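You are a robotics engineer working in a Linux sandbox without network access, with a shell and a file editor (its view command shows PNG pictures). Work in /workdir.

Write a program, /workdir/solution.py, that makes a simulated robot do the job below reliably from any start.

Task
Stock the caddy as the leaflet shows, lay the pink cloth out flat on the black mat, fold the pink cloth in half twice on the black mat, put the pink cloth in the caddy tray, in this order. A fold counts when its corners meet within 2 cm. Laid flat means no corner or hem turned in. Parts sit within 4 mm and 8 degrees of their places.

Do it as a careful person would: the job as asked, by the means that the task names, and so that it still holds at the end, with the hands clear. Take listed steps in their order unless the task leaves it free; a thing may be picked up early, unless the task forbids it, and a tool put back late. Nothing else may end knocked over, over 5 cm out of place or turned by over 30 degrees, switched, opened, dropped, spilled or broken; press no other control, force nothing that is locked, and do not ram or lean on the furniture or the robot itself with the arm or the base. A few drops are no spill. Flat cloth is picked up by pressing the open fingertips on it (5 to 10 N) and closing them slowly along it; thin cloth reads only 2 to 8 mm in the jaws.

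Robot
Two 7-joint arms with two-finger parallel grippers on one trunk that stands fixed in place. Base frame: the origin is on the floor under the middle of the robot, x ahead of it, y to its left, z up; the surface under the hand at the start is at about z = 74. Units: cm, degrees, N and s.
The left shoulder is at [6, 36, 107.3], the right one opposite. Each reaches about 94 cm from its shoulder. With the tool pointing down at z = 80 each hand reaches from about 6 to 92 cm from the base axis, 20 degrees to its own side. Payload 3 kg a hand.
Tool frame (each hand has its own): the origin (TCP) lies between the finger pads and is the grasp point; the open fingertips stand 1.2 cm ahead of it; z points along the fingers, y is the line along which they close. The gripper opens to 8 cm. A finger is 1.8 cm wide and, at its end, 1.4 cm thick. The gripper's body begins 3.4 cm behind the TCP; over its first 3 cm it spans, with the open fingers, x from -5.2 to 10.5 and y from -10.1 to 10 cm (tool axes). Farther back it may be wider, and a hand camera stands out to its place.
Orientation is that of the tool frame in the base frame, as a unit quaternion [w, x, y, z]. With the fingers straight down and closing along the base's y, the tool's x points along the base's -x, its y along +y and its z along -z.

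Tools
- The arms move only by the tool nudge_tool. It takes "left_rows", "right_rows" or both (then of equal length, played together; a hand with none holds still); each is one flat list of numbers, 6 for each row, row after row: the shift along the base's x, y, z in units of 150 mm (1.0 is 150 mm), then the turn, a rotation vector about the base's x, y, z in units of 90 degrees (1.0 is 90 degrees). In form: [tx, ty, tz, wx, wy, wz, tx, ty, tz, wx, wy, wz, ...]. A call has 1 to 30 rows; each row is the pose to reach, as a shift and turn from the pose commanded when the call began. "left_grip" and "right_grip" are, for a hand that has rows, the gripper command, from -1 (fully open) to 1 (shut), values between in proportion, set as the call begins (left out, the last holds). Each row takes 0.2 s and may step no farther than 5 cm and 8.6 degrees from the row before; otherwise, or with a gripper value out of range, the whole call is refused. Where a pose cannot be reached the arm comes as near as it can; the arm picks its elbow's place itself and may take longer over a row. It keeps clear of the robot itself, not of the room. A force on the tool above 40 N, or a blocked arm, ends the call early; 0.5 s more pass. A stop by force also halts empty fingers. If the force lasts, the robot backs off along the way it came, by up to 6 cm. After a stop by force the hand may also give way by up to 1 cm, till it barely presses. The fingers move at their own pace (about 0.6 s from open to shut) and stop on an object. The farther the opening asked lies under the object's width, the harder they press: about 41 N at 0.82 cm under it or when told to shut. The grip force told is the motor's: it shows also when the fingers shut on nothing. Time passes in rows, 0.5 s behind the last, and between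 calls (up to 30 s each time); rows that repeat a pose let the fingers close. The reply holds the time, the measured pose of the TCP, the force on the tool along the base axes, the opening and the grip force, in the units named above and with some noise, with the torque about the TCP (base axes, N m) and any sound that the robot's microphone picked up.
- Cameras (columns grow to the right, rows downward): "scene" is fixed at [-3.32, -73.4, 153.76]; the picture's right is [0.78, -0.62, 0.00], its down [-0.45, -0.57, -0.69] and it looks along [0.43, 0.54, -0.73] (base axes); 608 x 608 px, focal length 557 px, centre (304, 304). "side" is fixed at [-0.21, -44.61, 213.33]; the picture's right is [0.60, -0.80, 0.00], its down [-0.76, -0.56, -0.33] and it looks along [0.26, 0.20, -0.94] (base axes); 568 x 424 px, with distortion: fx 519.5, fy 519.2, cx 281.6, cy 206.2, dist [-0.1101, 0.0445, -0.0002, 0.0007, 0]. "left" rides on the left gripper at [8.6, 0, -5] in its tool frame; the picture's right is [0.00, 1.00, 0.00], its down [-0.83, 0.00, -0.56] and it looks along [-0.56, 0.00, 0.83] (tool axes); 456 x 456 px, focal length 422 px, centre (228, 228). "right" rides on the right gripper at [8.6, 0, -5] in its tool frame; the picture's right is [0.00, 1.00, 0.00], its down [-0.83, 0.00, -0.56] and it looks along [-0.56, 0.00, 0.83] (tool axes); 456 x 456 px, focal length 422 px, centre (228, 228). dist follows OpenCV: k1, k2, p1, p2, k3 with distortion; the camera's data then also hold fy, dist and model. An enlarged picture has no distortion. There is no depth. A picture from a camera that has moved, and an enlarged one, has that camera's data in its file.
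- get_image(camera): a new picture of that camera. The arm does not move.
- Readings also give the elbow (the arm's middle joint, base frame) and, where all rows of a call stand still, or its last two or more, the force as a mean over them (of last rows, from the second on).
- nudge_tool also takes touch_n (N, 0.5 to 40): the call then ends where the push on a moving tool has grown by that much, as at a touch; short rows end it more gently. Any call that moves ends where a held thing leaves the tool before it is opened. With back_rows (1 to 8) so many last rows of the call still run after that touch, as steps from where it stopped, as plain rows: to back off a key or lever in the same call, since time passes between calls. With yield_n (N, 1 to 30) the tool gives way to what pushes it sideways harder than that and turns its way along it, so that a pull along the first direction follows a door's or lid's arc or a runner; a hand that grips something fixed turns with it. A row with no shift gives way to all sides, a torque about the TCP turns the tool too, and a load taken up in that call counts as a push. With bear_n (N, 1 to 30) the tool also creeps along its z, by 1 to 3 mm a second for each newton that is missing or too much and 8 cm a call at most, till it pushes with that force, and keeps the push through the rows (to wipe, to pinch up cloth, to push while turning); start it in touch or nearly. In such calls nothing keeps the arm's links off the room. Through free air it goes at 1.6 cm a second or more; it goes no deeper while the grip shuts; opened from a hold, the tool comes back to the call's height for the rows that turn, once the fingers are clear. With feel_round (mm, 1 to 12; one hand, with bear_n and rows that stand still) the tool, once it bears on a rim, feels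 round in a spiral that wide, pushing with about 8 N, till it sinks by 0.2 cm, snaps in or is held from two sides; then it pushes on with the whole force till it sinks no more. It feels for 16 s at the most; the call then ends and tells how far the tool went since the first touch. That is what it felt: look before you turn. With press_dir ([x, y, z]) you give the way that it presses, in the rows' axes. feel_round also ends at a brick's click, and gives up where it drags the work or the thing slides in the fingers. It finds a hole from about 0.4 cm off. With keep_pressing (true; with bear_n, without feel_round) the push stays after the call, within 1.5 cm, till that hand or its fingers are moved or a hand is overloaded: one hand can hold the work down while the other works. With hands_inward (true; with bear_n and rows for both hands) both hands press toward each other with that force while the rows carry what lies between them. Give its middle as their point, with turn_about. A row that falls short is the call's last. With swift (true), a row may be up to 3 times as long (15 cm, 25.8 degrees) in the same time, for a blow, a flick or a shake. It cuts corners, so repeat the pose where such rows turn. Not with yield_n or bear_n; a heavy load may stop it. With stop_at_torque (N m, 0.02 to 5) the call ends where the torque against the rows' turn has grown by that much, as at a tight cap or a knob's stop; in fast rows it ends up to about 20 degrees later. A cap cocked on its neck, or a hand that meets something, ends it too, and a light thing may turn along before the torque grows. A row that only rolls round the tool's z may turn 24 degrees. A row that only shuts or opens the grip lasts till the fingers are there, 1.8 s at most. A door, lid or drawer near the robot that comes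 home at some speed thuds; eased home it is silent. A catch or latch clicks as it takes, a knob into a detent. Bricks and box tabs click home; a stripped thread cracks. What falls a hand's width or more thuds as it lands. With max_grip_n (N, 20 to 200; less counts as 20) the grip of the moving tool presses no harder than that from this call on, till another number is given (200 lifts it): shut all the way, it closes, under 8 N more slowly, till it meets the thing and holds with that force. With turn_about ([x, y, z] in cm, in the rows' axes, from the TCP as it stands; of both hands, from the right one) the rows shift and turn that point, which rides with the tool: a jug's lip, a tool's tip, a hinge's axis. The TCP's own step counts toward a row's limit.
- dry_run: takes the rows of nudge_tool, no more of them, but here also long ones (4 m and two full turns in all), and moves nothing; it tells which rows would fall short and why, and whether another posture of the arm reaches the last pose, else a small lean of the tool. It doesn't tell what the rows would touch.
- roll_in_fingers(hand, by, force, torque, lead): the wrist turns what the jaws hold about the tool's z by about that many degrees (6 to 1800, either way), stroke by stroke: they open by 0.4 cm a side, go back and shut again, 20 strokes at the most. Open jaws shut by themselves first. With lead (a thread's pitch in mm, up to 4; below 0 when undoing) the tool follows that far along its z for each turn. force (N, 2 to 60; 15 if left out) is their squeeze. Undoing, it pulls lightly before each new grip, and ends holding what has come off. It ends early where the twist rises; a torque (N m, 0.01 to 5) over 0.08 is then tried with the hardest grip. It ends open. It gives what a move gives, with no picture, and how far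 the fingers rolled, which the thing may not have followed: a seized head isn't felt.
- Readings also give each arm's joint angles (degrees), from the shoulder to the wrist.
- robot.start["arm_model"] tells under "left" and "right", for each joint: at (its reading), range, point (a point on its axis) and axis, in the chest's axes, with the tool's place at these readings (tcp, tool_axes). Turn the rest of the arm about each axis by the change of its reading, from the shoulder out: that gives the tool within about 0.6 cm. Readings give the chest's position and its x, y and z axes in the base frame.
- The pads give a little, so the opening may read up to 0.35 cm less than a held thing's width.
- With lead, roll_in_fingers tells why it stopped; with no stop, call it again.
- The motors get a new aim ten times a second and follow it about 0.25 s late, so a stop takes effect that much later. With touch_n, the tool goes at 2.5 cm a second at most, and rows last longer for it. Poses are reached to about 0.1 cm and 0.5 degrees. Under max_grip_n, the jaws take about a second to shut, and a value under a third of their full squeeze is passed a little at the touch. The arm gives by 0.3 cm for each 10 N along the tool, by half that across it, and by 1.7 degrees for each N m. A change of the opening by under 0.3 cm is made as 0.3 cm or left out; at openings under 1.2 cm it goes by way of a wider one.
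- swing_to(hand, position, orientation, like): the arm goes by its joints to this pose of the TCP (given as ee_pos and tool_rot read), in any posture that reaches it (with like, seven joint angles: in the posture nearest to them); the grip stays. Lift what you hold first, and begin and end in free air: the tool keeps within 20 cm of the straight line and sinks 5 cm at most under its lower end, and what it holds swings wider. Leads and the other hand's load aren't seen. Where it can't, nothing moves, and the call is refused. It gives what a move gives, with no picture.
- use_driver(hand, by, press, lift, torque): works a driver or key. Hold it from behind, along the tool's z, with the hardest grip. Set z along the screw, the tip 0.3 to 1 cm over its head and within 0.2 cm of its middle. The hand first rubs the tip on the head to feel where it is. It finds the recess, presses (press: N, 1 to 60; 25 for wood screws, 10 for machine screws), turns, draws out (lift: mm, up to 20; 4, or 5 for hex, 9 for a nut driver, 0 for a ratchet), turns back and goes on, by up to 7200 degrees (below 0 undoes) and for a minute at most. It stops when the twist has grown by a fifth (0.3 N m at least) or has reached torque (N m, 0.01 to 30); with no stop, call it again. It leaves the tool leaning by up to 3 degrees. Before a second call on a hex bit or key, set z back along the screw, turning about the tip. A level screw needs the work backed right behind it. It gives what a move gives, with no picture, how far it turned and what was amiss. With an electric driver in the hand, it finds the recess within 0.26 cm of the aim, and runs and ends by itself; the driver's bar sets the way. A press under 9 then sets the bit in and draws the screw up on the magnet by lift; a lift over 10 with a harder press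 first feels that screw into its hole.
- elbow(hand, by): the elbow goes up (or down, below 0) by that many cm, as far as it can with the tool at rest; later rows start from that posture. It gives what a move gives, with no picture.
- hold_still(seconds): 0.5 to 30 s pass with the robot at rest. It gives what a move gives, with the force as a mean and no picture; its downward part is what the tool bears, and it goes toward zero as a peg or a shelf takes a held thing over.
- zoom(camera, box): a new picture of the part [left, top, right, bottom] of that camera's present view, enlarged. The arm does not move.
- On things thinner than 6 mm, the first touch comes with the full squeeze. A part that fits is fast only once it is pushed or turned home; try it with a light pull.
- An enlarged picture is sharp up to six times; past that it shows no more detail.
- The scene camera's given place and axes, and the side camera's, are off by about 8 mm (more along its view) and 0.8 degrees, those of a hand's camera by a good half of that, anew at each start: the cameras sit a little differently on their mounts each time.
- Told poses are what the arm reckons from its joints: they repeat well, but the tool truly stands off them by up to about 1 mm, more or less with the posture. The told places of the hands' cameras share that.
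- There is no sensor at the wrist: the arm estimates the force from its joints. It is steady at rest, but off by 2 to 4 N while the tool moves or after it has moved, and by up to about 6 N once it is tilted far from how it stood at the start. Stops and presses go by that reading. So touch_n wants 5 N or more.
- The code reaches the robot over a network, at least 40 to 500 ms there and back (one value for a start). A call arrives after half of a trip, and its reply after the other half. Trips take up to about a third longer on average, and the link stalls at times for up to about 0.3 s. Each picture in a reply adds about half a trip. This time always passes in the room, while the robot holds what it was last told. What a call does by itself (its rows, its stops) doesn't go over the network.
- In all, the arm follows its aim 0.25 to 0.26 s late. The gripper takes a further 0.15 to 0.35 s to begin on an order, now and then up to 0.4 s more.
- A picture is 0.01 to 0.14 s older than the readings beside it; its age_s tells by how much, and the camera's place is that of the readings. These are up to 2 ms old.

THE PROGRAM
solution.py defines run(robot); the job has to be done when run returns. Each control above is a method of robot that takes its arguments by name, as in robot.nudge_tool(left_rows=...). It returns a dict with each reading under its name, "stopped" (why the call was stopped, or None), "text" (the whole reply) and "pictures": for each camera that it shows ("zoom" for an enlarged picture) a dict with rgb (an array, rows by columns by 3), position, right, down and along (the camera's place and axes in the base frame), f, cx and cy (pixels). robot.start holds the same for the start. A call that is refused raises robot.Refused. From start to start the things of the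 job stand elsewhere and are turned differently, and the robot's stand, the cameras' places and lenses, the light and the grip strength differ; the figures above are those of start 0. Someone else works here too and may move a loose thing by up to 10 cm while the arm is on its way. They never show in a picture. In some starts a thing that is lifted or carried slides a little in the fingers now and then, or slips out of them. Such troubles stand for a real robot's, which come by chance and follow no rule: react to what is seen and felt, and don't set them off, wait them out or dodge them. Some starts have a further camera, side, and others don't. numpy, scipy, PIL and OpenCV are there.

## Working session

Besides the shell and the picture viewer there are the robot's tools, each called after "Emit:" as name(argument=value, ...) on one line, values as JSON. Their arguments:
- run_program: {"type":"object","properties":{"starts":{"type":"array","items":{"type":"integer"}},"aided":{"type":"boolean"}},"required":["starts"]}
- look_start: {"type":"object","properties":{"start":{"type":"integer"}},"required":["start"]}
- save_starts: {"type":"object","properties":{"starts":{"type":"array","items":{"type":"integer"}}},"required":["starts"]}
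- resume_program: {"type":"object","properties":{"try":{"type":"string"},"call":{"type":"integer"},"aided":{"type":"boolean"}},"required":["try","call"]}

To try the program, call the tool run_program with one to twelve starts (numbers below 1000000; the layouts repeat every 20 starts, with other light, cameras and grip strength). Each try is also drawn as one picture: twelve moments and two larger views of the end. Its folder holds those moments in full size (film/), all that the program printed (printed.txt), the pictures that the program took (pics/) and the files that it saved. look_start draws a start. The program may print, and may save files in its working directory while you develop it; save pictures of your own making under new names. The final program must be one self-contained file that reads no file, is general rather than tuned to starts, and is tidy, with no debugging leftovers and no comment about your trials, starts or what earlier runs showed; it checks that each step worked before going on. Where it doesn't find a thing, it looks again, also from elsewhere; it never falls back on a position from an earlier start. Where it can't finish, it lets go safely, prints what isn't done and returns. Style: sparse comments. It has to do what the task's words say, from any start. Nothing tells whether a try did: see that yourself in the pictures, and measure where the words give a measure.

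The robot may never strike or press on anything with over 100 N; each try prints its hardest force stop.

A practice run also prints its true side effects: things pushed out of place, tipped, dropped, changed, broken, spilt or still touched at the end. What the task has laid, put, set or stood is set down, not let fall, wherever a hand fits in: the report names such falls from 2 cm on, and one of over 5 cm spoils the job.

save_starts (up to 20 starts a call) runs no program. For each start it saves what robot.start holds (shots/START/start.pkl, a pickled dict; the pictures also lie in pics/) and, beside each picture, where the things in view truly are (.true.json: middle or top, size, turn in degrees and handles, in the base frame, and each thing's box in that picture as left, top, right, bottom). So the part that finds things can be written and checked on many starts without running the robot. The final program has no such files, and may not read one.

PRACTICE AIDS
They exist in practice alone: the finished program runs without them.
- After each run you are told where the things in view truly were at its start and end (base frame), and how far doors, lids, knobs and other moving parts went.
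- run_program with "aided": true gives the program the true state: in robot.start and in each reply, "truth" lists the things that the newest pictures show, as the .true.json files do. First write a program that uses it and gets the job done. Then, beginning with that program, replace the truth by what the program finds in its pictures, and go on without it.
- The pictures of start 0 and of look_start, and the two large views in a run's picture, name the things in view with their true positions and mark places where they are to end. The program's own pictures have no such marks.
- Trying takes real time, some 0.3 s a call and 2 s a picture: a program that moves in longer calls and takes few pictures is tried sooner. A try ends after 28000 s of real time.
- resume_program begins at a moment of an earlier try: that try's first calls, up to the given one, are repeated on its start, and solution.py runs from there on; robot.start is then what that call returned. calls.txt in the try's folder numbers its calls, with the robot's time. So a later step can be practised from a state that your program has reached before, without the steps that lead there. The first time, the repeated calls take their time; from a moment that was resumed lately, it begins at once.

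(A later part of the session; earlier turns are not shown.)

```bash
cd /workdir && cat src2/f_hands.py src2/g_spread.py src2/e_shape.py
```

```text
# ---------------------------------------------------------------- handling cloth

EMPTY = 0.13
LAY_RUN = (0.0, 3.5, 8.5, 19.5, 45.0)
LAY_HEIGHT = (3.4, 5.3, 8.8, 18.8, 46.0)
HAND_BODY = np.array([(x, y, -3.4) for x, half in ((-5.2, 10), (0, 10), (5.2, 10), (8, 4), (11, 3))
                      for y in np.linspace(-half, half, 7)])


def touching(xy, z, yaw, pitch):
    """The leaning pose whose fingertips come down with their lower edge at xy."""
    p = pose(xy, z, yaw, pitch)
    return shifted(p, *-attitude(p).apply([0.9 * np.clip(pitch / 4, -1, 1), 0, FINGERTIP])[:2])


def off_table(p):
    """The pose, raised as far as the hand's body needs."""
    return at_height(p, max(p[2], TABLE + 1.2 - attitude(p).apply(HAND_BODY)[:, 2].min()))


class Handler:
    """The ways of taking, carrying and putting down the cloth."""

    def __init__(self, bench):
        self.bench, self.arms, self.mat = bench, bench.arms, bench.mat
        self.holding = set()
        self.last_seen = self.mat.point(0, 25)

    def see(self, near=None, distance=50):
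        """The whole cloth from above, with both hands free."""
        if self.arms.aim[LEFT][1] - self.arms.aim[RIGHT][1] < 12:
            self.bench.rest(*HANDS)
        spots = [self.last_seen if near is None else near] + [self.mat.point(0, v) for v in (0, 35, -35)]
        for spot in spots:
            for extra in (0, 4, 10, 18):
                hand = min(HANDS, key=lambda h: norm(spot - SHOULDER[h][:2]) - 3 * SIDE[h])
                aside = self.bench.rest_pose(OTHER[hand])
                aside[1] = SIDE[hand] * min(SIDE[hand] * aside[1], SIDE[hand] * spot[1] - 42)
                self.bench.travel({hand: look_pose(hand, spot, TABLE, distance + extra, above=(7, 7)),
                                   OTHER[hand]: aside}, exact=False, opening=8)
                shape = Shape(self.bench.view(hand))
                if shape.area < 15:
                    break
                spot = self.last_seen = Box.around(shape.outline).centre
                if shape.whole or extra == 18:
                    return shape
        raise Failed("the pink cloth was not found")

    def see_tip(self, hand, near, direction):
        """The cloth's end in this direction, while the other hand holds it."""
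        for _ in range(3):
            shape = Shape(self.bench.look(hand, near, TABLE, 34))
            if shape.area < 15:
                near = near - 10 * direction
                continue
            near = shape.extreme(direction)
            if shape.plan.at(shape.in_view, near + 2 * direction):
                return shape, near
        raise Failed("the cloth's end was not seen")

    def press(self, hands, deeper=0.15):
        """Feels for the surface with each hand, then bears on it with a few newtons."""
        for hand in hands:
            start = self.arms.aim[hand]
            self.arms.move(hand, at_height(start, TABLE + 0.6), step=0.3, touch_n=5)
            self.arms.aim[hand] = at_height(start, self.arms.aim[hand][2])
        self.arms.follow({h: [shifted(self.arms.aim[h], dz=-deeper)] for h in hands})

    def shut(self, hands):
        """Fingers that judder on the mat stop the call and take the pressure off; they then press again, lightly."""
        start = {h: self.arms.aim[h] for h in hands}
        for _ in range(6):
            if not self.arms.set_opening(hands, 0, rows=2):
                break
            self.arms.follow({h: [at_height(start[h], max(start[h][2], self.arms.aim[h][2] - 0.11))] for h in hands})

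    def pinch(self, grips, opening=PINCH_OPENING, height=TABLE + 3.2, over=CLEAR, lift=0.9):
        self.bench.travel({h: at_height(p, height) for h, p in grips.items()}, height=over, opening=opening)
        missing = list(grips)
        for deeper in (0.15, 0.2, 0.25):
            self.press(missing, deeper)
            self.shut(missing)
            self.arms.follow({h: [shifted(self.arms.aim[h], dz=lift)] for h in missing})
            self.holding |= {h for h in missing if self.arms.width(h) >= EMPTY}
            missing = [h for h in missing if h not in self.holding]
            if not missing:
                return
            self.arms.follow({h: [shifted(self.arms.aim[h], dz=0.8)] for h in missing})
            self.arms.set_opening(missing, opening)
        raise Failed("the fingers did not get hold of the cloth")

    def carry(self, paths, step=3.0, **options):
        """Follows the paths, leaning the hands where the reach needs it, and checks that the cloth is still held."""
        paths = {h: [off_table(leaned(h, p)) for p in path] for h, path in paths.items()}
        stopped = self.arms.follow(paths, step=step, **options)
        if any(self.arms.width(h) < EMPTY - 0.03 for h in self.holding):
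            raise Failed("the cloth slipped out of the fingers")
        if stopped and "touch_n" not in options:
            raise Failed(stopped)
        return stopped

    def side_by_side(self, middle, gap, z, yaws):
        return {h: pose(middle + SIDE[h] * gap / 2 * self.mat.v, z, self.mat.yaw + yaws[h]) for h in HANDS}

    def gap(self):
        return norm(self.arms.aim[LEFT][:2] - self.arms.aim[RIGHT][:2])

    def stretch(self, middle, gap, most, z, yaws, pull=5):
        """Lifts the cloth with both hands and draws them apart till it is taut. Returns their distance."""
        start = self.side_by_side(middle, gap, z, yaws)
        rise = {h: at_height((self.arms.aim[h] * 3 + start[h]) / 4, (self.arms.aim[h][2] + z) / 2) for h in HANDS}
        self.carry({h: [rise[h], start[h]] for h in HANDS})
        taut = self.carry({h: [p] for h, p in self.side_by_side(middle, most, z, yaws).items()}, step=0.22, touch_n=pull)
        return self.gap() - (0.4 if taut else 0)

    def lay(self, ends, direction, length):
        """Draws the hanging cloth onto the table, the hands coming down to their ends along direction."""
        runs = [length] + [s for s in LAY_RUN[::-1] if s < length - 1]
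        paths = {h: [at_height(shifted(end, *-direction * s), TABLE + np.interp(s, LAY_RUN, LAY_HEIGHT)) for s in runs]
                 for h, end in ends.items()}
        top = {h: shifted(path[0], dz=3) for h, path in paths.items()}
        self.carry({h: [at_height(self.arms.aim[h], max(self.arms.aim[h][2], top[h][2] - 12)), top[h]] for h in ends})
        self.carry(paths, step=2.0)

    def release(self, hands=HANDS, opening=4.0):
        hands = [h for h in hands if h in self.holding]
        if hands:
            self.holding -= set(hands)
            self.arms.set_opening(hands, opening, rows=2)
            self.arms.follow({h: [shifted(self.arms.aim[h], dz=8)] for h in hands})

    def put_down(self):
        """After a mishap: sets down on the mat whatever is still held."""
        held = [h for h in self.holding if self.arms.width(h) >= EMPTY - 0.03]
        if len(held) == 1:
            hand = held[0]
            self.release([OTHER[hand]])
            self.bench.rest(OTHER[hand])
            goal = pose(self.mat.point(-6, 5), TABLE + 48, -60 * SIDE[hand])
            self.arms.move(hand, leaned(hand, at_height(self.arms.aim[hand], goal[2])), leaned(hand, goal), step=3)
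        if held:
            self.arms.follow({h: [leaned(h, at_height(self.arms.aim[h], TABLE + 6))] for h in held}, step=2.5)
            self.last_seen = np.mean([self.arms.aim[h][:2] for h in held], 0)
        self.release()

    def fetch(self, shape):
        """Brings the cloth back to the mat from the tray or from beside the caddy."""
        self.bench.locate_caddy()
        tray = self.bench.tray()
        spots = shape.plan.xy[shape.depth > min(2.5, 0.8 * shape.depth.max())][::7]
        free = [xy for xy in spots if (np.abs(tray.local(xy)) < (4, 5)).all() or not self.bench.in_caddy(xy, 6)]
        if not free:
            raise Failed("the cloth lies where the fingers cannot take it")
        spot = min(free, key=lambda xy: norm(xy - tray.centre))
        self.pinch({RIGHT: leaned(RIGHT, pose(spot, TABLE + 2, tray.yaw + 90), most=16, sideways=False)}, height=TABLE + 8)
        self.put_down()

    def beside_caddy(self, p):
        """The pose, leaned away from the parts in the caddy as far as the hand's body needs."""
        for lean in range(0, 23, 2):
            tipped = p + vec(0, 0, 0, 0, *heading(bearing(-self.mat.v) - p[3]) * lean)
            if not any(self.bench.in_caddy(xy, -0.3) for xy in (p[:3] + attitude(tipped).apply(HAND_BODY))[:, :2]):
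                return tipped
        raise Failed("the caddy is in the way")

    def fingertips_at(self, hand, xy):
        return self.beside_caddy(leaned(hand, pose(xy, TABLE + 1.7, self.mat.yaw), most=20, sideways=False))

    def slide(self, starts, ends):
        """Presses the shut fingertips on the cloth's leading hem and draws it over the mat."""
        goals = {h: self.fingertips_at(h, ends[h]) for h in HANDS}
        self.bench.travel({h: shifted(goals[h], *starts[h] - ends[h], 1.2) for h in HANDS}, opening=0)
        self.press(HANDS, 0.1)
        for _ in range(3):
            if not self.arms.follow({h: [at_height(goals[h], self.arms.aim[h][2])] for h in HANDS}, step=0.45, bear_n=6):
                break
        self.arms.follow({h: [shifted(self.arms.aim[h], dz=4)] for h in HANDS})

    def brush(self, hand, corner, outward):
        """Skims over the cloth toward a corner that has curled up."""
        end = self.fingertips_at(hand, corner + outward)
        start = shifted(end, *-9 * outward)
        self.bench.rest(OTHER[hand])
        self.bench.travel({hand: shifted(start, dz=1.8)}, opening=0)
        self.press([hand], -0.5)
        z = self.arms.aim[hand][2] - 0.42
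        self.arms.move(hand, at_height(start, z), at_height(end, z), step=0.6)
        self.arms.move(hand, shifted(self.arms.aim[hand], dz=4))


# ---------------------------------------------------------------- laying the cloth flat

class Spreader:
    """Opens the crumpled cloth and lays it flat on the mat."""

    def __init__(self, handler):
        self.do, self.arms, self.mat = handler, handler.arms, handler.mat
        x, y = self.mat.centre
        self.home = self.mat.point(-1.8, 1.8)
        self.work = vec(max(45, x - 10), np.clip(0, y + 7, y + 22))
        self.near_end = self.mat.point(min(max(-16, 35 - x), 48.5 - x), 6)
        self.far_end = self.mat.point(14.5, 4.2)
        self.pull = 5

    def note(self, *what):
        pass

    def run(self):
        """Returns the cloth's outline once it lies flat."""
        shape, rounds = self.do.see(), 0
        self.note("pile", shape)
        for attempt in range(14):
            self.pull = 5 if attempt < 3 else 10
            try:
                if self.mat.local(shape.centre)[1] < -20:
                    self.do.fetch(shape)
                    shape = self.do.see()
                if rounds >= 3 or not self.can_take(shape, -1):
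                    rounds = 0
                    self.open_out(shape)
                else:
                    self.lay_again(shape, -1)
                rounds += 1
                shape = self.do.see(self.near_end + 12 * self.mat.u)
                self.note("toward", shape, shape.corners(self.mat))
                if self.can_take(shape, 1):
                    self.lay_again(shape, 1)
                    shape = self.smooth(self.do.see(self.home + 4 * self.mat.u, 44))
                    if self.is_flat(shape):
                        return shape
            except Failed as trouble:
                print(f"cloth: {trouble}; trying again")
                self.note("FAILED", trouble)
                self.do.put_down()
                shape = self.do.see()
                self.note("after", shape)
        raise Failed("the cloth does not lie flat")

    def is_flat(self, shape):
        on_mat = (np.abs(self.mat.local(shape.outline)) < self.mat.size / 2 + 0.2).all()
        return (on_mat and shape.area > 0.955 * CLOTH ** 2 and shape.hem_lengths().min() > CLOTH - 1
                and shape.shortfalls().max() < 1.4)

    def take_tip(self, shape, tips):
        """Pinches one of the tips with the left hand. Returns the yaw at which the cloth trails to the right."""
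        for tip in tips:
            inward = shape.inward(tip)
            yaw = wrap(inward + 35, 180) - 35
            grip = leaned(LEFT, pose(shape.pinch_near(tip, yaw), TABLE + 1.5, yaw), most=16, sideways=False)
            if stretch_of(LEFT, grip) < 70.5 and self.mat.local(grip[:2])[1] > -10:
                self.do.pinch({LEFT: grip}, height=TABLE + 7)
                return self.mat.yaw + (-90 if abs(wrap(yaw - inward)) < 90 else 70)
        raise Failed("no end of the cloth is in reach")

    def hold_diagonal(self, shape):
        """Hung by one corner, the cloth trails the opposite one; hung by any other point, it trails some corner."""
        tips, end = shape.tips(), self.work + 21 * self.mat.v
        for _ in range(4):
            self.do.bench.rest(RIGHT)
            yaw = self.take_tip(shape, tips)
            self.do.lay({LEFT: pose(end, 0, yaw)}, self.mat.v, 41)
            shape, tip = self.do.see_tip(RIGHT, end - 31 * self.mat.v, -self.mat.v)
            self.note("kite", shape, tip, norm(tip - end))
            if norm(tip - end) > 31:
                turn = np.clip(shape.inward(tip), 60, 120)
                grip = self.do.beside_caddy(pose(shape.pinch_near(tip, turn), 0, turn))
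                self.do.pinch({RIGHT: grip}, height=TABLE + 4)
                return {LEFT: yaw - self.mat.yaw, RIGHT: 90}
            self.do.release()
            tips = [tip] + shape.tips()
        raise Failed("two opposite corners were not found")

    def open_out(self, shape):
        """The taut diagonal is laid as a triangle; its upper apex and one end of the diagonal are then neighbours."""
        yaws = self.hold_diagonal(shape)
        u, v = self.mat.u, self.mat.v
        apex = self.work - 7 * u + 3 * v
        gap = self.do.stretch(apex, self.do.gap() - 3, 37, TABLE + 29, yaws, pull=8)
        self.note("diagonal", gap)
        if gap < 31:
            raise Failed("the hands do not hold opposite corners")
        ends = self.do.side_by_side(apex + 22 * u, gap, 0, yaws)
        ends[RIGHT][4] = 15
        self.do.lay(ends, u, 24)
        self.do.release([LEFT])
        shape, tip = self.do.see_tip(LEFT, apex + 5 * u + 4 * v, -u)
        self.note("triangle", shape, tip)
        yaw = np.clip(shape.inward(tip), -30, 10)
        grip = pose(shape.pinch_near(tip, yaw), TABLE + 9, yaw)
        self.do.bench.travel({LEFT: shifted(grip, *12 * v)})
        self.do.pinch({LEFT: grip}, height=TABLE + 4, over=TABLE + 7)
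        yaws = {LEFT: -50, RIGHT: 50}
        gap = self.do.stretch(self.near_end + 15 * u, 20, 28, TABLE + 36, yaws)
        self.note("edge", gap)
        self.do.lay(self.do.side_by_side(self.near_end, gap, 0, yaws), -u, 28)
        self.do.release()

    def corner_grips(self, shape, way):
        """Pinches at the two far corners (way 1) or the two near ones (way -1)."""
        corners = dict(zip((RIGHT, LEFT), shape.corners(self.mat)[[1, 2] if way > 0 else [0, 3]]))
        turn = np.clip(wrap(bearing(corners[LEFT] - corners[RIGHT]) - 90), -25, 25)
        yaws = {h: turn - 90 * SIDE[h] for h in HANDS}
        return {h: pose(shape.pinch_inside(corners[h], yaws[h]), TABLE + 1.5, yaws[h]) for h in HANDS}

    def can_take(self, shape, way):
        grips = self.corner_grips(shape, way)
        return (shape.area > 0.6 * CLOTH ** 2 and grips[LEFT][1] - grips[RIGHT][1] > 18
                and all(22 < stretch_of(h, p) < 71 and self.mat.local(p[:2])[0] < 12.5 for h, p in grips.items()))

    def lay_again(self, shape, way):
        """Takes two corners and draws the cloth out behind them, away from the robot or toward it."""
        self.do.pinch({h: self.do.beside_caddy(p) for h, p in self.corner_grips(shape, way).items()})
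        yaws, end, direction = {LEFT: -90, RIGHT: 90}, self.far_end if way > 0 else self.near_end, way * self.mat.u
        gap = self.do.stretch(end - 16 * direction, min(self.do.gap(), 26) - 1, 28, TABLE + 33, yaws, self.pull)
        self.note("edge", gap)
        ends = self.do.side_by_side(end, gap, 0, yaws)
        for hand in HANDS:
            ends[hand][5] = 18 * SIDE[hand] * (way > 0)
        self.do.lay(ends, direction, 28)
        self.do.release()

    def draw_home(self, shape):
        """Draws the cloth to its place by the near hem, which unrolls what is tucked under the far one."""
        right, _, _, left = shape.frame()
        along = unit(left - right)
        outward = vec(-along[1], along[0])
        starts = {h: shape.hem_at((left + right) / 2 + SIDE[h] * 11.5 * along, outward) - 2.2 * outward for h in HANDS}
        self.do.slide(starts, {h: self.home - (CLOTH / 2 - 1.8) * self.mat.u + SIDE[h] * 11.5 * self.mat.v for h in HANDS})

    def smooth(self, shape):
        self.note("away", shape, shape.frame(), shape.hem_lengths(), shape.shortfalls())
        for _ in range(2):
            lengths, near_hem = shape.hem_lengths(), self.mat.local(shape.frame()[[0, 3]])[:, 0].mean()
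            if self.is_flat(shape) or shape.area < 0.8 * CLOTH ** 2 or lengths[3] < CLOTH - 2 or near_hem < -15.8:
                break
            self.draw_home(shape)
            shape = self.do.see(self.home, 44)
            self.note("drawn", shape, self.mat.local(shape.frame()), shape.hem_lengths(), shape.shortfalls())
        curled = shape.frame()[shape.shortfalls() > 0.9]
        if len(curled) and shape.hem_lengths().min() > CLOTH - 1:
            for corner in curled:
                self.do.brush(LEFT if corner[1] > shape.centre[1] else RIGHT, corner, unit(corner - shape.centre))
            shape = self.do.see(self.home, 44)
            self.note("brushed", shape, self.mat.local(shape.frame()), shape.hem_lengths(), shape.shortfalls())
        return shape


# ---------------------------------------------------------------- the cloth in pictures

CLOTH = 30.0
CLOTH_LEVEL = MAT_TOP + 0.1
PINCH_OPENING = 4.5


def pink_mask(view):
    red, green, blue = cv2.split(view.smooth)
    excess, share = red - green, (red - green) / (red + green + 8)
    pink = view.hue_mask(295, 358, 0.14) & (excess > 14)
    if pink.sum() < 200:
        return np.zeros_like(pink)
    nearby = cv2.dilate(excess, np.ones((7, 7), np.uint8))
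    coloured = cv2.dilate((share > 0.55 * np.median(share[pink])).astype(np.uint8), np.ones((5, 5), np.uint8)) > 0
    return coloured & (excess > np.maximum(0.3 * nearby, 7)) & (blue > 0.93 * green) & view.clear


class Shape:
    """The cloth's outline as one view shows it."""

    def __init__(self, view, level=CLOTH_LEVEL):
        self.view = view
        self.plan = plan = Plan(view.ground(view.centre, level), 42, 0.1)
        outlines = plan.outlines(plan.opened(view.sample(pink_mask(view), plan.xy, level) > 0.5, 0.1))
        self.area = signed_area(outlines[0]) if outlines else 0.0
        if self.area < 15:
            return
        self.outline = outlines[0]
        cells = np.round((self.outline - plan.origin)[:, ::-1] / plan.cell).astype(np.int32)
        self.mask = cv2.fillPoly(np.zeros(plan.xy.shape[:2], np.uint8), [cells], 1)
        self.depth = cv2.distanceTransform(self.mask, cv2.DIST_L2, 5) * plan.cell
        self.centre = plan.xy[self.mask > 0].mean(0)
        self.in_view = cv2.erode(view.sees(plan.xy, level).astype(np.uint8), plan.disc(0.5))
        self.whole = plan.at(self.in_view, self.outline).all()

    def extreme(self, direction):
        along = self.outline @ unit(direction)
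        return self.outline[along > along.max() - 0.12].mean(0)

    def inward(self, tip, radius=6.0):
        near = (self.mask > 0) & (np.linalg.norm(self.plan.xy - tip, axis=2) < radius)
        return bearing(self.plan.xy[near].mean(0) - tip)

    def tips(self):
        """The outline's pointed places, those that stick out most first."""
        points = self.outline
        ahead, behind = np.roll(points, -35, 0) - points, np.roll(points, 35, 0) - points
        angle = np.degrees(np.arctan2(cross(ahead, behind), (ahead * behind).sum(1))) % 360
        sharp = np.flatnonzero((angle == ndimage.minimum_filter1d(angle, 50, mode="wrap")) & (angle < 135))
        reach = {k: norm(points[k] - self.centre) + 0.3 * points[k][1] - max(angle[k] - 95, 0) / 8 for k in sharp}
        return [points[k] for k in sorted(reach, key=reach.get, reverse=True)] + [self.centre]

    def room(self, spots, yaw):
        """How far inside the outline the edges of both open fingertips come down, for a pinch at each spot."""
        return np.array([self.plan.at(self.depth, spots + side * (PINCH_OPENING / 2 + 0.5) * heading(yaw + 90)
                                      + edge * heading(yaw)) for side in (-1, 1) for edge in (-0.45, 0.45)])

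    def pinch_near(self, tip, yaw):
        """The place near tip where both fingertips come down on cloth, or astride a narrow end."""
        spots = Plan(tip, 6, 0.15).xy.reshape(-1, 2)
        middle, distance = self.plan.at(self.depth, spots), np.linalg.norm(spots - tip, axis=1)
        cost = np.abs(distance - 3.3) + 5 * np.maximum(distance - 4.2, 0) - 1.5 * np.minimum(middle, 1.5)
        return spots[np.argmin(cost + 1.5 * np.maximum(0.4 - self.room(spots, yaw), 0).sum(0))]

    def pinch_inside(self, corner, yaw):
        """The place nearest to the corner where both fingertips are well on the cloth."""
        spots = Plan(corner, 9, 0.1).xy.reshape(-1, 2)
        short = np.maximum(0.9 - self.room(spots, yaw).min(0), 0)
        return spots[np.argmin(np.linalg.norm(spots - corner, axis=1) + 30 * short)]

    def corners(self, box):
        """The outermost points toward the box's near right, far right, far left and near left."""
        return np.array([self.extreme(a * box.u + b * box.v) for a, b in ((-1, -1), (1, -1), (1, 1), (-1, 1))])

    def hem_at(self, point, outward):
        """Where the line through point in this direction leaves the cloth."""
        line = point + np.outer(np.arange(-8, 8, 0.05), outward)
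        inside = np.flatnonzero(self.plan.at(self.mask, line))
        return line[inside[-1]] if len(inside) else point

    def frame(self):
        """Where straight lines through the four hems meet, in the order of corners()."""
        box = Box.around(self.outline)
        points, normals, levels = self.outline - box.centre, [], []
        for normal, _, half in box.sides():
            tangent = vec(-normal[1], normal[0])
            hem = points[(np.abs(points @ tangent) < 0.7 * half) & (points @ normal > 0)]
            slope, level = np.polyfit(hem @ tangent, hem @ normal, 1) if len(hem) > 9 else (0, 0)
            normals.append(normal - slope * tangent)
            levels.append(level)
        return np.array([box.centre + np.linalg.lstsq([normals[k], normals[k + 1]], [levels[k], levels[k + 1]], rcond=None)[0]
                         for k in (-2, -1, 0, 1)])

    def hem_lengths(self):
        """Of the right, far, left and near hem."""
        frame = self.frame()
        return np.linalg.norm(np.roll(frame, -1, 0) - frame, axis=1)

    def shortfalls(self):
        """How far the cloth stays short of each corner of its frame."""
        return np.array([0.0 if self.plan.at(self.mask, c) else np.linalg.norm(self.outline - c, axis=1).min()
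                         for c in self.frame()])

    def fills(self, length, width, tolerances):
        """Whether the cloth makes a rectangle of this length (along x) and width."""
        errors = np.abs(self.hem_lengths() - (length, width, length, width))
        return bool((errors < np.tile(tolerances, 2)).all() and abs(self.area / (length * width) - 1) < 0.12)
```

```bash
cd /workdir && cat src2/b_vision.py src2/c_bench.py src2/d_stock.py; cat v/f2.py
```

```text
# ---------------------------------------------------------------- pictures

TABLE = 74.0
MAT_TOP = TABLE + 0.3
DECK = TABLE + 3.3


class View:
    """A picture of a hand camera. mount is the camera's shift and turn from its told place, in its own axes."""

    def __init__(self, picture, mount, opening=8.0):
        self.rgb = np.asarray(picture["rgb"], np.float32)[..., :3]
        self.smooth = cv2.GaussianBlur(self.rgb, (0, 0), 0.8)
        self.hsv = cv2.cvtColor(self.smooth, cv2.COLOR_RGB2HSV)
        self.f = picture["f"]
        self.centre = vec(picture["cx"], picture["cy"]) - 0.5
        self.told_place = vec(*picture["position"])
        self.told_axes = np.array([picture["right"], picture["down"], picture["along"]], float).T
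        self.remount(mount)
        rows, cols = np.indices(self.rgb.shape[:2])
        across, down = np.abs(cols - self.centre[0]) / self.f, (rows - self.centre[1]) / self.f
        self.clear = (down < 0.27) | (across < (opening / 2 - 0.4) / 11)

    def remount(self, mount):
        self.place = self.told_place + self.told_axes @ mount[:3]
        self.axes = self.told_axes @ Rotation.from_rotvec(mount[3:], degrees=True).as_matrix()

    def project(self, xy, z):
        xy = np.asarray(xy, float)
        points = np.concatenate([xy, np.broadcast_to(z, xy.shape[:-1])[..., None]], -1)
        local = (points - self.place) @ self.axes
        return self.centre + self.f * local[..., :2] / np.maximum(local[..., 2:], 1e-3)

    def ground(self, pixels, z):
        flat = (np.asarray(pixels, float) - self.centre) / self.f
        rays = np.concatenate([flat, np.ones_like(flat[..., :1])], -1) @ self.axes.T
        return self.place[:2] + rays[..., :2] * ((z - self.place[2]) / np.minimum(rays[..., 2], -1e-3))[..., None]

    def sample(self, image, xy, z):
        """The image's values at points of the level z (xy: rows by columns by 2); 0 outside the picture."""
        return cv2.remap(image.astype(np.float32), self.project(xy, z).astype(np.float32), None, cv2.INTER_LINEAR)

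    def sees(self, xy, z):
        return self.sample(self.clear, xy, z) > 0.99

    def hue_mask(self, low, high, saturation):
        hue, sat, value = cv2.split(self.hsv)
        return ((hue - low) % 360 <= (high - low) % 360) & (sat > saturation) & (value > 20) & self.clear

    def table_mask(self):
        return self.hue_mask(72, 190, 0.1)

    def dark_mask(self):
        """What is dark and grey; a shadow on the table keeps the table's tint."""
        red, green, _ = cv2.split(self.smooth)
        table, tint = self.table_mask(), (green - red) / (green + red + 1)
        if table.sum() < 500:
            return np.zeros_like(table)
        lit = table & (green > 0.7 * np.percentile(green[table], 97))
        grey = (np.ptp(self.smooth, axis=2) < 0.24 * self.hsv[..., 2] + 2) & (tint < np.median(tint[lit]) - 0.06)
        return grey & (green < 0.68 * np.median(green[lit])) & self.clear


class Plan:
    """A grid over a part of a level plane; rows run along x and columns along y."""

    def __init__(self, centre, half, cell):
        self.cell = cell
        self.origin = np.asarray(centre, float) - half
        steps = np.arange(int(2 * half / cell) + 1) * cell
        self.xy = self.origin + np.stack(np.meshgrid(steps, steps, indexing="ij"), -1)

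    def outlines(self, mask):
        """The outlines of the mask's pieces, largest first, counter-clockwise."""
        found, _ = cv2.findContours(mask.astype(np.uint8), cv2.RETR_EXTERNAL, cv2.CHAIN_APPROX_NONE)
        found = [self.origin + c[:, 0, ::-1] * self.cell for c in sorted(found, key=cv2.contourArea, reverse=True)]
        return [c if signed_area(c) > 0 else c[::-1] for c in found if len(c) > 8]

    def disc(self, radius):
        n = 2 * int(round(radius / self.cell)) + 1
        return cv2.getStructuringElement(cv2.MORPH_ELLIPSE, (n, n))

    def opened(self, mask, radius):
        return cv2.morphologyEx(mask.astype(np.uint8), cv2.MORPH_OPEN, self.disc(radius)) > 0

    def closed(self, mask, radius):
        return cv2.morphologyEx(mask.astype(np.uint8), cv2.MORPH_CLOSE, self.disc(radius)) > 0

    def at(self, image, xy):
        index = np.clip(np.round((np.asarray(xy) - self.origin) / self.cell).astype(int), 0, len(image) - 1)
        return image[index[..., 0], index[..., 1]]


def signed_area(outline):
    return float(cross(outline, np.roll(outline, -1, 0)).sum() / 2)


class Box:
    """A rectangle on the table. Its u axis is the one nearest to the base's x."""

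    def __init__(self, centre, yaw, size):
        quarter = round(yaw / 90)
        self.centre = np.asarray(centre, float)
        self.yaw = yaw - 90 * quarter
        self.size = np.asarray(size, float)[::-1 if quarter % 2 else 1]
        self.u, self.v = heading(self.yaw), heading(self.yaw + 90)

    @classmethod
    def around(cls, points):
        centre, size, yaw = cv2.minAreaRect(np.asarray(points, np.float32))
        return cls(centre, yaw, size)

    def point(self, u, v):
        return self.centre + np.multiply.outer(u, self.u) + np.multiply.outer(v, self.v)

    def local(self, xy):
        return (np.asarray(xy) - self.centre) @ np.array([self.u, self.v]).T

    def sides(self):
        """The outward normal, distance from the middle and half length of each side."""
        a, b = self.size / 2
        return [(self.u, a, b), (self.v, b, a), (-self.u, a, b), (-self.v, b, a)]


def find_mat(views):
    """The box round the largest dark patch that the table surrounds, and whether all of it was in view."""
    plan = Plan((60, 0), 75, 0.4)
    dark = sum(v.sample(v.dark_mask(), plan.xy, MAT_TOP) for v in views)
    table = sum(v.sample(v.table_mask(), plan.xy, MAT_TOP) for v in views)
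    seen = sum(v.sees(plan.xy, MAT_TOP).astype(int) for v in views)
    best, best_score = (None, False), 0
    for outline in plan.outlines(plan.opened(dark > 0.45 * np.maximum(seen, 1), 2.0))[:6]:
        box = Box.around(outline)
        rims = [box.centre + n * (d + 1.8) + np.outer(np.linspace(-h, h, 20), (-n[1], n[0])) for n, d, h in box.sides()]
        framed = [np.mean(plan.at(table, rim) > 0.5) for rim in rims]
        score = signed_area(outline) * np.mean(framed) ** 2
        if box.size.max() < 48 and score > max(best_score, 30):
            best, best_score = (box, min(framed) > 0.3 and box.size.min() > 0.9 * box.size.max()), score
    return best


def mat_edge_pixels(view, mat, window):
    """For each side of the mat, the pixels at which its edge shows against the table."""
    across = np.arange(-window - 0.6, window + 0.6, 0.04)
    dark, table = view.dark_mask(), view.table_mask()
    found = []
    for normal, distance, half in mat.sides():
        along = np.arange(-half + 2, half - 2, 0.8)
        xy = mat.centre + np.outer(along, (-normal[1], normal[0]))[:, None] + np.outer(distance + across, normal)
        green = view.sample(view.rgb[..., 1], xy, MAT_TOP)
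        inside, outside = view.sample(dark, xy, MAT_TOP), view.sample(table, xy, MAT_TOP)
        slope = ndimage.gaussian_filter1d(green, 2.5, axis=1, order=1)
        fit = (np.roll(inside, 12, 1) > 0.9) & (np.roll(outside, -12, 1) > 0.9)
        slope = np.where(fit, slope, 0)[:, 14:-14]
        peak = slope.argmax(1)
        good = slope.max(1) > 1.5
        found.append(view.project(xy[np.arange(len(xy)), peak + 14][good], MAT_TOP))
    return found


def calibrate(views, mat, mounts):
    """Fits the hand cameras' mounts and the mat's place so that all views agree on the mat's edges."""
    def unpack(x):
        return Box(x[12:14], x[14], x[15:17]), {LEFT: x[:6], RIGHT: x[6:12]}

    def residuals(x):
        box, trial = unpack(x)
        errors = [x[:12] / 0.45]
        for (hand, view), sides in zip(views, edges):
            view.remount(trial[hand])
            for (normal, distance, _), pixels in zip(box.sides(), sides):
                flank_shows = (view.place[:2] - box.centre) @ normal > distance
                xy = view.ground(pixels, TABLE if flank_shows else MAT_TOP)
                errors.append(((xy - box.centre) @ normal - distance) / 0.15)
        return np.concatenate(errors)

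    x = np.concatenate([mounts[LEFT], mounts[RIGHT], mat.centre, [mat.yaw], mat.size])
    for window in (2.2, 0.6):
        mat, mounts = unpack(x)
        for hand, view in views:
            view.remount(mounts[hand])
        edges = [mat_edge_pixels(view, mat, window) for _, view in views]
        x = optimize.least_squares(residuals, x, loss="soft_l1", f_scale=1.0).x
    errors = np.abs(residuals(x)[12:]) * 0.15
    sound = min(sum(map(len, side)) for side in zip(*edges)) > 10 and abs(x[15] - x[16]) < 1
    return (*unpack(x), float(np.median(errors)) if sound else np.inf)


def find_caddy(view):
    """The box round the caddy and whether all of it is in view."""
    plan = Plan(view.ground(view.centre, DECK), 45, 0.2)
    orange = view.sample(view.hue_mask(8, 42, 0.5), plan.xy, DECK) > 0.5
    inner = cv2.erode(view.sees(plan.xy, DECK).astype(np.uint8), plan.disc(0.6))
    for outline in plan.outlines(plan.opened(plan.closed(orange, 0.6), 1.6))[:1]:
        if signed_area(outline) > 60:
            return Box.around(outline), plan.at(inner, outline).mean() > 0.97
    return None, False


def find_hole(view, near, radius, search):
    """The middle of the hole of this radius in the caddy's deck within search of near, or None."""
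    plan = Plan(near, search + radius + 1, 0.08)
    light = np.log(view.sample(view.smooth[..., :2].sum(2), plan.xy, DECK) + 20)
    deck = view.sample(view.hue_mask(8, 46, 0.4), plan.xy, DECK)
    spokes = np.array([heading(a) for a in np.arange(0, 360, 10)])
    score = np.zeros_like(light)
    for spoke in spokes:
        inner, outer = (tuple(-np.round(spoke * (radius + d) / plan.cell).astype(int)) for d in (-0.16, 0.16))
        step = np.roll(light, outer, (0, 1)) - np.roll(light, inner, (0, 1))
        score += np.clip(step / 0.25, -1, 1) * np.roll(deck, outer, (0, 1)) / len(spokes)
    score[np.linalg.norm(plan.xy - near, axis=2) > search] = 0
    if score.max() < 0.65:
        return None
    centre = plan.xy.reshape(-1, 2)[score.argmax()]
    xy = centre + spokes[:, None] * (radius + np.arange(-0.45, 0.45, 0.02))[:, None]
    slope = ndimage.gaussian_filter1d(view.sample(view.rgb[..., :2].sum(2), xy, DECK), 2.5, axis=1, order=1)[:, 8:-8]
    rim = xy[np.arange(len(xy)), slope.argmax(1) + 8]
    fit = optimize.least_squares(lambda c: np.linalg.norm(rim - c[:2], axis=1) - c[2], [*centre, radius],
                                 loss="cauchy", f_scale=0.03).x
    return fit[:2] if abs(fit[2] - radius) < 0.12 else None


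# cap: heights and radii of the coloured top; grip: the TCP's height over the part's foot; hole: its hole's radius
Part = namedtuple("Part", "name hue saturation cap diameter height grip hole")
PARTS = (
    Part("spray bottle", (200, 242), 0.3, ((10.1, 0.72), (11.5, 0.72)), 3.8, 11.5, 8.4, 2.0),
    Part("glue stick", (246, 305), 0.2, ((5.8, 1.35), (9.2, 1.35)), 2.7, 9.2, 8.5, 1.45),
    Part("oil dropper", (33, 66), 0.42, ((5.2, 0.95), (6.2, 0.95), (8.8, 0.3)), 1.9, 8.8, 6.1, 1.05),
    Part("tube of needles", (345, 15), 0.42, ((3.4, 0.7), (8.6, 0.75)), 1.5, 8.6, 7.0, 0.8),
)


def part_mask(view, part):
    low, high = part.hue
    orange = view.hue_mask(12, 40, 0.6)
    if 30 < low < 60 and orange.sum() > 4000:
        low = max(low, np.median(view.hsv[orange][:, 0]) + 8)
    return view.hue_mask(low, high, part.saturation)


def find_part(view, part, foot=TABLE):
    """Places where the part may stand, best first, each with how well a patch of its colour matches its cap."""
    level = foot + np.mean([z for z, _ in part.cap])
    scale = view.f / norm(view.place - vec(*view.ground(view.centre, level), level))
    gap = cv2.getStructuringElement(cv2.MORPH_ELLIPSE, (2 * int(0.2 * scale) + 1,) * 2)
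    mask = cv2.morphologyEx(part_mask(view, part).astype(np.uint8), cv2.MORPH_CLOSE, gap)
    mask = cv2.morphologyEx(mask, cv2.MORPH_OPEN, gap)
    _, labels, stats, centroids = cv2.connectedComponentsWithStats(mask)
    ring = np.array([heading(a) for a in range(0, 360, 15)])
    places = []
    for k in np.argsort(-stats[1:, cv2.CC_STAT_AREA])[:8] + 1:
        area = stats[k, cv2.CC_STAT_AREA]
        target = xy = view.ground(centroids[k], level)
        if area < 20 or norm(xy - view.place[:2]) > 70:
            continue
        for _ in range(3):
            cap = np.concatenate([view.project(xy + r * ring, foot + z) for z, r in part.cap])
            hull = cv2.convexHull(cap.astype(np.float32))
            m = cv2.moments(hull)
            xy = xy + target - view.ground(vec(m["m10"], m["m01"]) / m["m00"], level)
        model = cv2.fillConvexPoly(np.zeros_like(mask), np.round(hull * 16).astype(np.int32), 1, shift=4) > 0
        common = (model & (labels == k)).sum()
        places.append((xy, common / (max(model.sum(), m["m00"]) + area - common)))
    return sorted((p for p in places if p[1] > 0.12), key=lambda p: -p[1])


# ---------------------------------------------------------------- the bench

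CLEAR = TABLE + 17
REST_JOINTS = vec(-15, -32, 0, 148, 0, 65, -15)


class Bench:
    """Finds the mat and the caddy, and learns how the hand cameras sit."""

    def __init__(self, robot):
        self.arms = Arms(robot)
        self.mounts = {h: np.zeros(6) for h in HANDS}
        self.mat = self.caddy = None

    def view(self, hand):
        return View(self.arms.picture(hand), self.mounts[hand], self.arms.width(hand))

    def travel(self, goals, height=CLEAR, exact=True, **options):
        """Takes the hands to their goals by way of a safe height."""
        for last_try in (False, True):
            paths = {}
            for hand, goal in goals.items():
                start = self.arms.aim[hand]
                paths[hand] = [at_height(start, max(start[2], height)), at_height(goal, max(goal[2], height)), goal]
            keep = [k for k in range(3) if k == 1 or any(norm(p[k] - (p[1] if k else self.arms.aim[h])) > 0.01
                                                         for h, p in paths.items())]
            stopped = self.arms.follow({h: [p[k] for k in keep] for h, p in paths.items()}, **options)
            if stopped != "out of reach" or last_try:
                break
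            for hand in HANDS:
                self.arms.raise_elbow(hand)
        if stopped and exact:
            raise Failed(f"the hand did not get to its place: {stopped}")

    def look(self, hand, xy, z, distance, **options):
        self.travel({hand: look_pose(hand, xy, z, distance, **options)}, exact=False, opening=8)
        return self.view(hand)

    def rest_pose(self, hand):
        return pose((42, 46 * SIDE[hand]), 110)

    def rest(self, *hands):
        """Takes the hands out of the way, and back to their usual posture if the elbow has wandered."""
        self.travel({h: self.rest_pose(h) for h in hands}, exact=False, opening=8)
        for hand in hands:
            if np.abs(self.arms.reading[hand + "_joint angles"] - REST_JOINTS).max() > 15:
                self.arms.swing(hand, self.rest_pose(hand), REST_JOINTS)

    def survey(self):
        self.arms.follow({h: [at_height(self.arms.aim[h], 112), pose((46, y), 122, 0, -22)]
                          for h, y in ((LEFT, 14), (RIGHT, -28))}, opening=8)
        views = [(h, self.view(h)) for h in HANDS]
        mat, whole = find_mat([v for _, v in views])
        for spot in (vec(65, 0), vec(55, 30), vec(55, -40), vec(75, 20), vec(75, -20)):
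            if whole:
                break
            spot = spot if mat is None else (mat.centre * 3 + spot) / 4
            hand = LEFT if spot[1] > 0 else RIGHT
            self.rest(OTHER[hand])
            views.append((hand, self.look(hand, spot, TABLE, 58)))
            mat, whole = find_mat([v for _, v in views])
        if not whole:
            raise Failed("the black mat was not found")
        for spread in (0, 3, 6):
            self.mat = mat
            views += self.corner_views(spread)
            self.mat, mounts, error = calibrate(views, mat, self.mounts)
            if error < 0.08:
                self.mounts = mounts
                return
            mat = find_mat([v for _, v in views])[0] or mat
        raise Failed("the hand cameras could not be lined up with the mat")

    def corner_views(self, spread):
        """Both hands look at the mat's near corners from several sides and heights."""
        views = []
        for yaw, distance, pitch in ((-60, 32, None), (-60, 0, 0), (0, 22, None), (60, 0, 0), (60, 32, None), (0, 46, None)):
            goals = {}
            for hand in HANDS:
                corner = self.mat.point(-self.mat.size[0] / 2, SIDE[hand] * self.mat.size[1] / 2)
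                spot = corner + vec(5 + spread, SIDE[hand])
                if pitch is None:
                    goals[hand] = look_pose(hand, spot, TABLE, max(distance, 28), yaw)
                else:
                    goals[hand] = pose(spot - 6 * heading(yaw) + vec(3, 0), CLEAR + 2, yaw, pitch)
            if goals[LEFT][1] - goals[RIGHT][1] > 30:
                self.travel(goals, exact=False)
                views += [(h, self.view(h)) for h in HANDS]
        return views

    def locate_caddy(self):
        self.rest(LEFT)
        guess = self.mat.point(0, -self.mat.size[1]) if self.caddy is None else self.caddy.centre
        for offset in ((0, 0), (0, -15), (10, 10), (-15, 15)):
            spot = guess + offset
            for back in (6, 3, 0):
                view = self.look(RIGHT, spot - (back, 0), TABLE, 54)
                box, whole = find_caddy(view)
                if whole:
                    self.caddy = box
                    return view
                if box is None:
                    break
                spot = box.centre
        raise Failed("the caddy was not found")

    def in_caddy(self, xy, margin=0.0):
        return bool((np.abs(self.caddy.local(xy)) < self.caddy.size / 2 + margin).all())

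    def tray(self):
        return Box(self.caddy.point(0, -2.7), self.caddy.yaw, (18.6, 18.6))


# ---------------------------------------------------------------- stocking the caddy

HOLE_FLOOR = TABLE + 0.7


class Stocker:
    """Stands each part in the hole of its size, in the leaflet's order, with the right hand."""

    def __init__(self, bench):
        self.bench, self.arms = bench, bench.arms
        self.places, self.holes = {}, {}

    def run(self):
        self.overview()
        for part in PARTS:
            for _ in range(6):
                try:
                    self.stock(part)
                    break
                except Failed as trouble:
                    print(f"{part.name}: {trouble}; trying again")
                    self.arms.set_opening([RIGHT], min(8, part.diameter + 2), rows=2)
                    self.overview()
            else:
                raise Failed(f"the {part.name} is not in the caddy")

    def overview(self):
        view = self.bench.locate_caddy()
        for part in PARTS:
            hole = find_hole(view, self.bench.caddy.centre, part.hole, 15)
            if hole is not None:
                self.holes[part] = hole
            places = self.loose(view, part)
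            if places:
                self.places[part] = places[0]
        self.last_overview = view

    def loose(self, view, part):
        return [xy for xy, _ in find_part(view, part) if not self.bench.in_caddy(xy)]

    def look_down(self, xy, z, yaw=0.0):
        return self.bench.look(RIGHT, xy, z, 23, yaw=yaw, above=(0, 20))

    def stock(self, part):
        if part not in self.holes:
            raise Failed("its hole was not seen")
        view = self.look_down(self.holes[part], DECK + 2)
        if self.seated(view, part):
            return
        hole = find_hole(view, self.holes[part], part.hole, 2.0)
        if hole is None:
            raise Failed("its hole is not where it was")
        self.holes[part] = hole
        self.pick(part, *self.locate(part))
        self.insert(part)
        if not self.seated(self.look_down(hole, DECK + 2), part):
            raise Failed("it does not stand in its hole")
        self.places[part] = hole

    def seated(self, view, part):
        return any(match > 0.5 and norm(xy - self.holes[part]) < 0.7 for xy, match in find_part(view, part, HOLE_FLOOR))

    def candidates(self, part):
        yield from self.loose(self.last_overview, part)[:3]
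        for u, v in ((-16, 0), (-12, -22), (-12, 22), (5, -24), (8, 20)):
            yield from self.loose(self.bench.look(RIGHT, self.bench.caddy.point(u, v), TABLE, 44), part)[:2]

    def locate(self, part):
        """Where the part stands, seen from straight above, and the yaw to take it with."""
        for xy in self.candidates(part):
            for _ in range(3):
                yaw = self.grasp_yaw(part, xy)
                view = self.look_down(xy, TABLE + part.height - 2, yaw)
                found = [(p, match) for p, match in find_part(view, part) if match > 0.3 and not self.bench.in_caddy(p)]
                if not found:
                    break
                xy, match = found[0]
                if norm(xy - view.place[:2]) < 1.2:
                    if match > 0.62:
                        return xy, yaw
                    break
        raise Failed("it was not found standing")

    def neighbours(self, part):
        return [(xy, other) for other, xy in self.places.items() if other != part]

    def grasp_yaw(self, part, xy):
        """The yaw nearest to straight ahead at which the fingers keep clear of the other parts."""
        def room(yaw):
            tips = [xy + side * (part.diameter / 2 + d) * heading(yaw + 90) for side in (-1, 1) for d in (1.5, 3)]
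            return min([2.2] + [norm(t - q) - other.diameter / 2 for t in tips for q, other in self.neighbours(part)])
        return max(range(-45, 135, 15), key=lambda yaw: room(yaw) - abs(yaw) / 300)

    def pick(self, part, xy, yaw):
        grasp = pose(xy, TABLE + part.grip, yaw)
        self.bench.travel({RIGHT: at_height(grasp, TABLE + 15)}, height=TABLE + 15, opening=part.diameter + 2)
        if not any(norm(p - xy) < 1.1 for p, _ in find_part(self.bench.view(RIGHT), part)):
            raise Failed("it has been moved")
        self.arms.settle(RIGHT)
        if self.arms.move(RIGHT, grasp, step=1.0, touch_n=6):
            raise Failed("the fingers met something on the way down")
        self.arms.set_opening([RIGHT], 0, rows=3)
        if abs(self.arms.width(RIGHT) - part.diameter) > 0.5:
            raise Failed(f"the jaws closed to {self.arms.width(RIGHT)} cm")

    def check_hold(self, part):
        if self.arms.width(RIGHT) < part.diameter - 0.6:
            raise Failed("it slipped out of the fingers")

    def insert(self, part):
        start, hole = self.arms.aim[RIGHT], self.holes[part]
        way = np.linspace(start[:2], hole, 30)
        tops = [HOLE_FLOOR + other.height for q, other in self.neighbours(part)
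                if np.linalg.norm(way - q, axis=1).min() < 5.5]
        height = max(tops + [DECK]) + 1.5 + part.grip
        self.bench.travel({RIGHT: pose(hole, DECK + 0.7 + part.grip, self.bench.caddy.yaw)}, height=height, step=3)
        self.check_hold(part)
        self.arms.settle(RIGHT)
        bottom = HOLE_FLOOR + part.grip
        self.arms.move(RIGHT, at_height(self.arms.aim[RIGHT], bottom - 0.5), step=0.3, touch_n=6)
        for radius in (4, 8):
            if self.arms.aim[RIGHT][2] < bottom + 1.2:
                break
            self.arms.move(RIGHT, self.arms.aim[RIGHT], bear_n=10, feel_round=radius)
            self.check_hold(part)
        self.arms.set_opening([RIGHT], part.diameter + 1.2, rows=2)
import sys,glob,re,numpy as np
np.set_printoptions(precision=1,suppress=True,linewidth=200,sign=' ')
# per-layer offsets: order L3 L4 L1 L2 (L4,L1 upper layer of fold 1)
for r in sys.argv[1].split(','):
 for d in sorted(glob.glob(f'/workdir/runs/{r}*'),key=lambda d:int(d.split('start')[-1])):
    L=[]; var=''
    for l in open(d+'/log.txt'):
        if l[:2]=='P ' or l[:3]=='VAR': var=l.strip()[2:150]
        m=re.match(r'\[(\d+)\] \d+ (\w+) (.*?) ?\| \((\[\[.*?\]\]), ([\d.]+)',l)
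        if m: L.append((m[2],np.array(eval(m[4])),m[1],m[3]))
        elif l.startswith('FAILED'): L.append(('F',l.strip()[:70],0,0))
    name=d.split('/')[-1]; s=int(name.split('start')[-1])
    for k,(t,q,n,a) in enumerate(L):
        if t!='fold1': continue
        if k: 
            flat=L[k-1][1]; c=flat[:,:2].mean(0); order=[int(np.argmax((flat[:,:2]-c)@w)) for w in ([-1,-1],[-1,1],[1,1],[1,-1])]; fz=flat[order,2]-74.4
        else:
            order={120:[0,1,2,3],121:[2,3,0,1],122:[2,3,0,1],123:[0,3,2,1],125:[0,3,2,1],126:[0,3,2,1],129:[0,1,2,3],130:[0,1,2,3],131:[0,3,2,1],132:[0,1,2,3]}.get(s)
            if order is None:
                o=np.argsort(q[:,0]); ne,fa=o[:2],o[2:]; ne=ne[np.argsort(q[ne,2]+0.3*q[ne,1])]; order=[ne[0],ne[1],*([i for i in fa if (i-ne[1])%2]+[i for i in fa if (i-ne[0])%2])]
            fz=''
        q0=q[order]; o=f'{name} {var} {fz}\n   '
        for t,q,n,a in L[k:]:
            if t=='F': o+=' '+q; break
            if t not in('fold1','beak','inside','shut','fold2','scooped','hang','laid','tray','side'): break
            q=q[order]; D=np.linalg.norm(q[:,None]-q,axis=2).max(); D2=np.linalg.norm(q[:,None,:2]-q[:,:2],axis=2).max()
            if t=='fold1': o+=f'[{n}] skew {q[0,0]-q[1,0]:4.1f} {q[2,0]-q[3,0]:4.1f}'
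            if t=='shut': o+=f' | shut {q[0,0]-q[1,0]:4.1f} {q[2,0]-q[3,0]:4.1f} trav {q[0,0]-q0[0,0]:.1f} {q0[3,0]-q[3,0]:.1f} w{a}'
            if t in('fold2','tray'): o+=('\n   ' if t=='tray' else ' |')+f' {t}[{n}] x{q[:,0]-np.median(q[:,0])} y{q[:,1]-np.median(q[:,1])} z{q[:,2]-q[:,2].min()} = {D:.1f} ({D2:.1f})'
        print(o)
```

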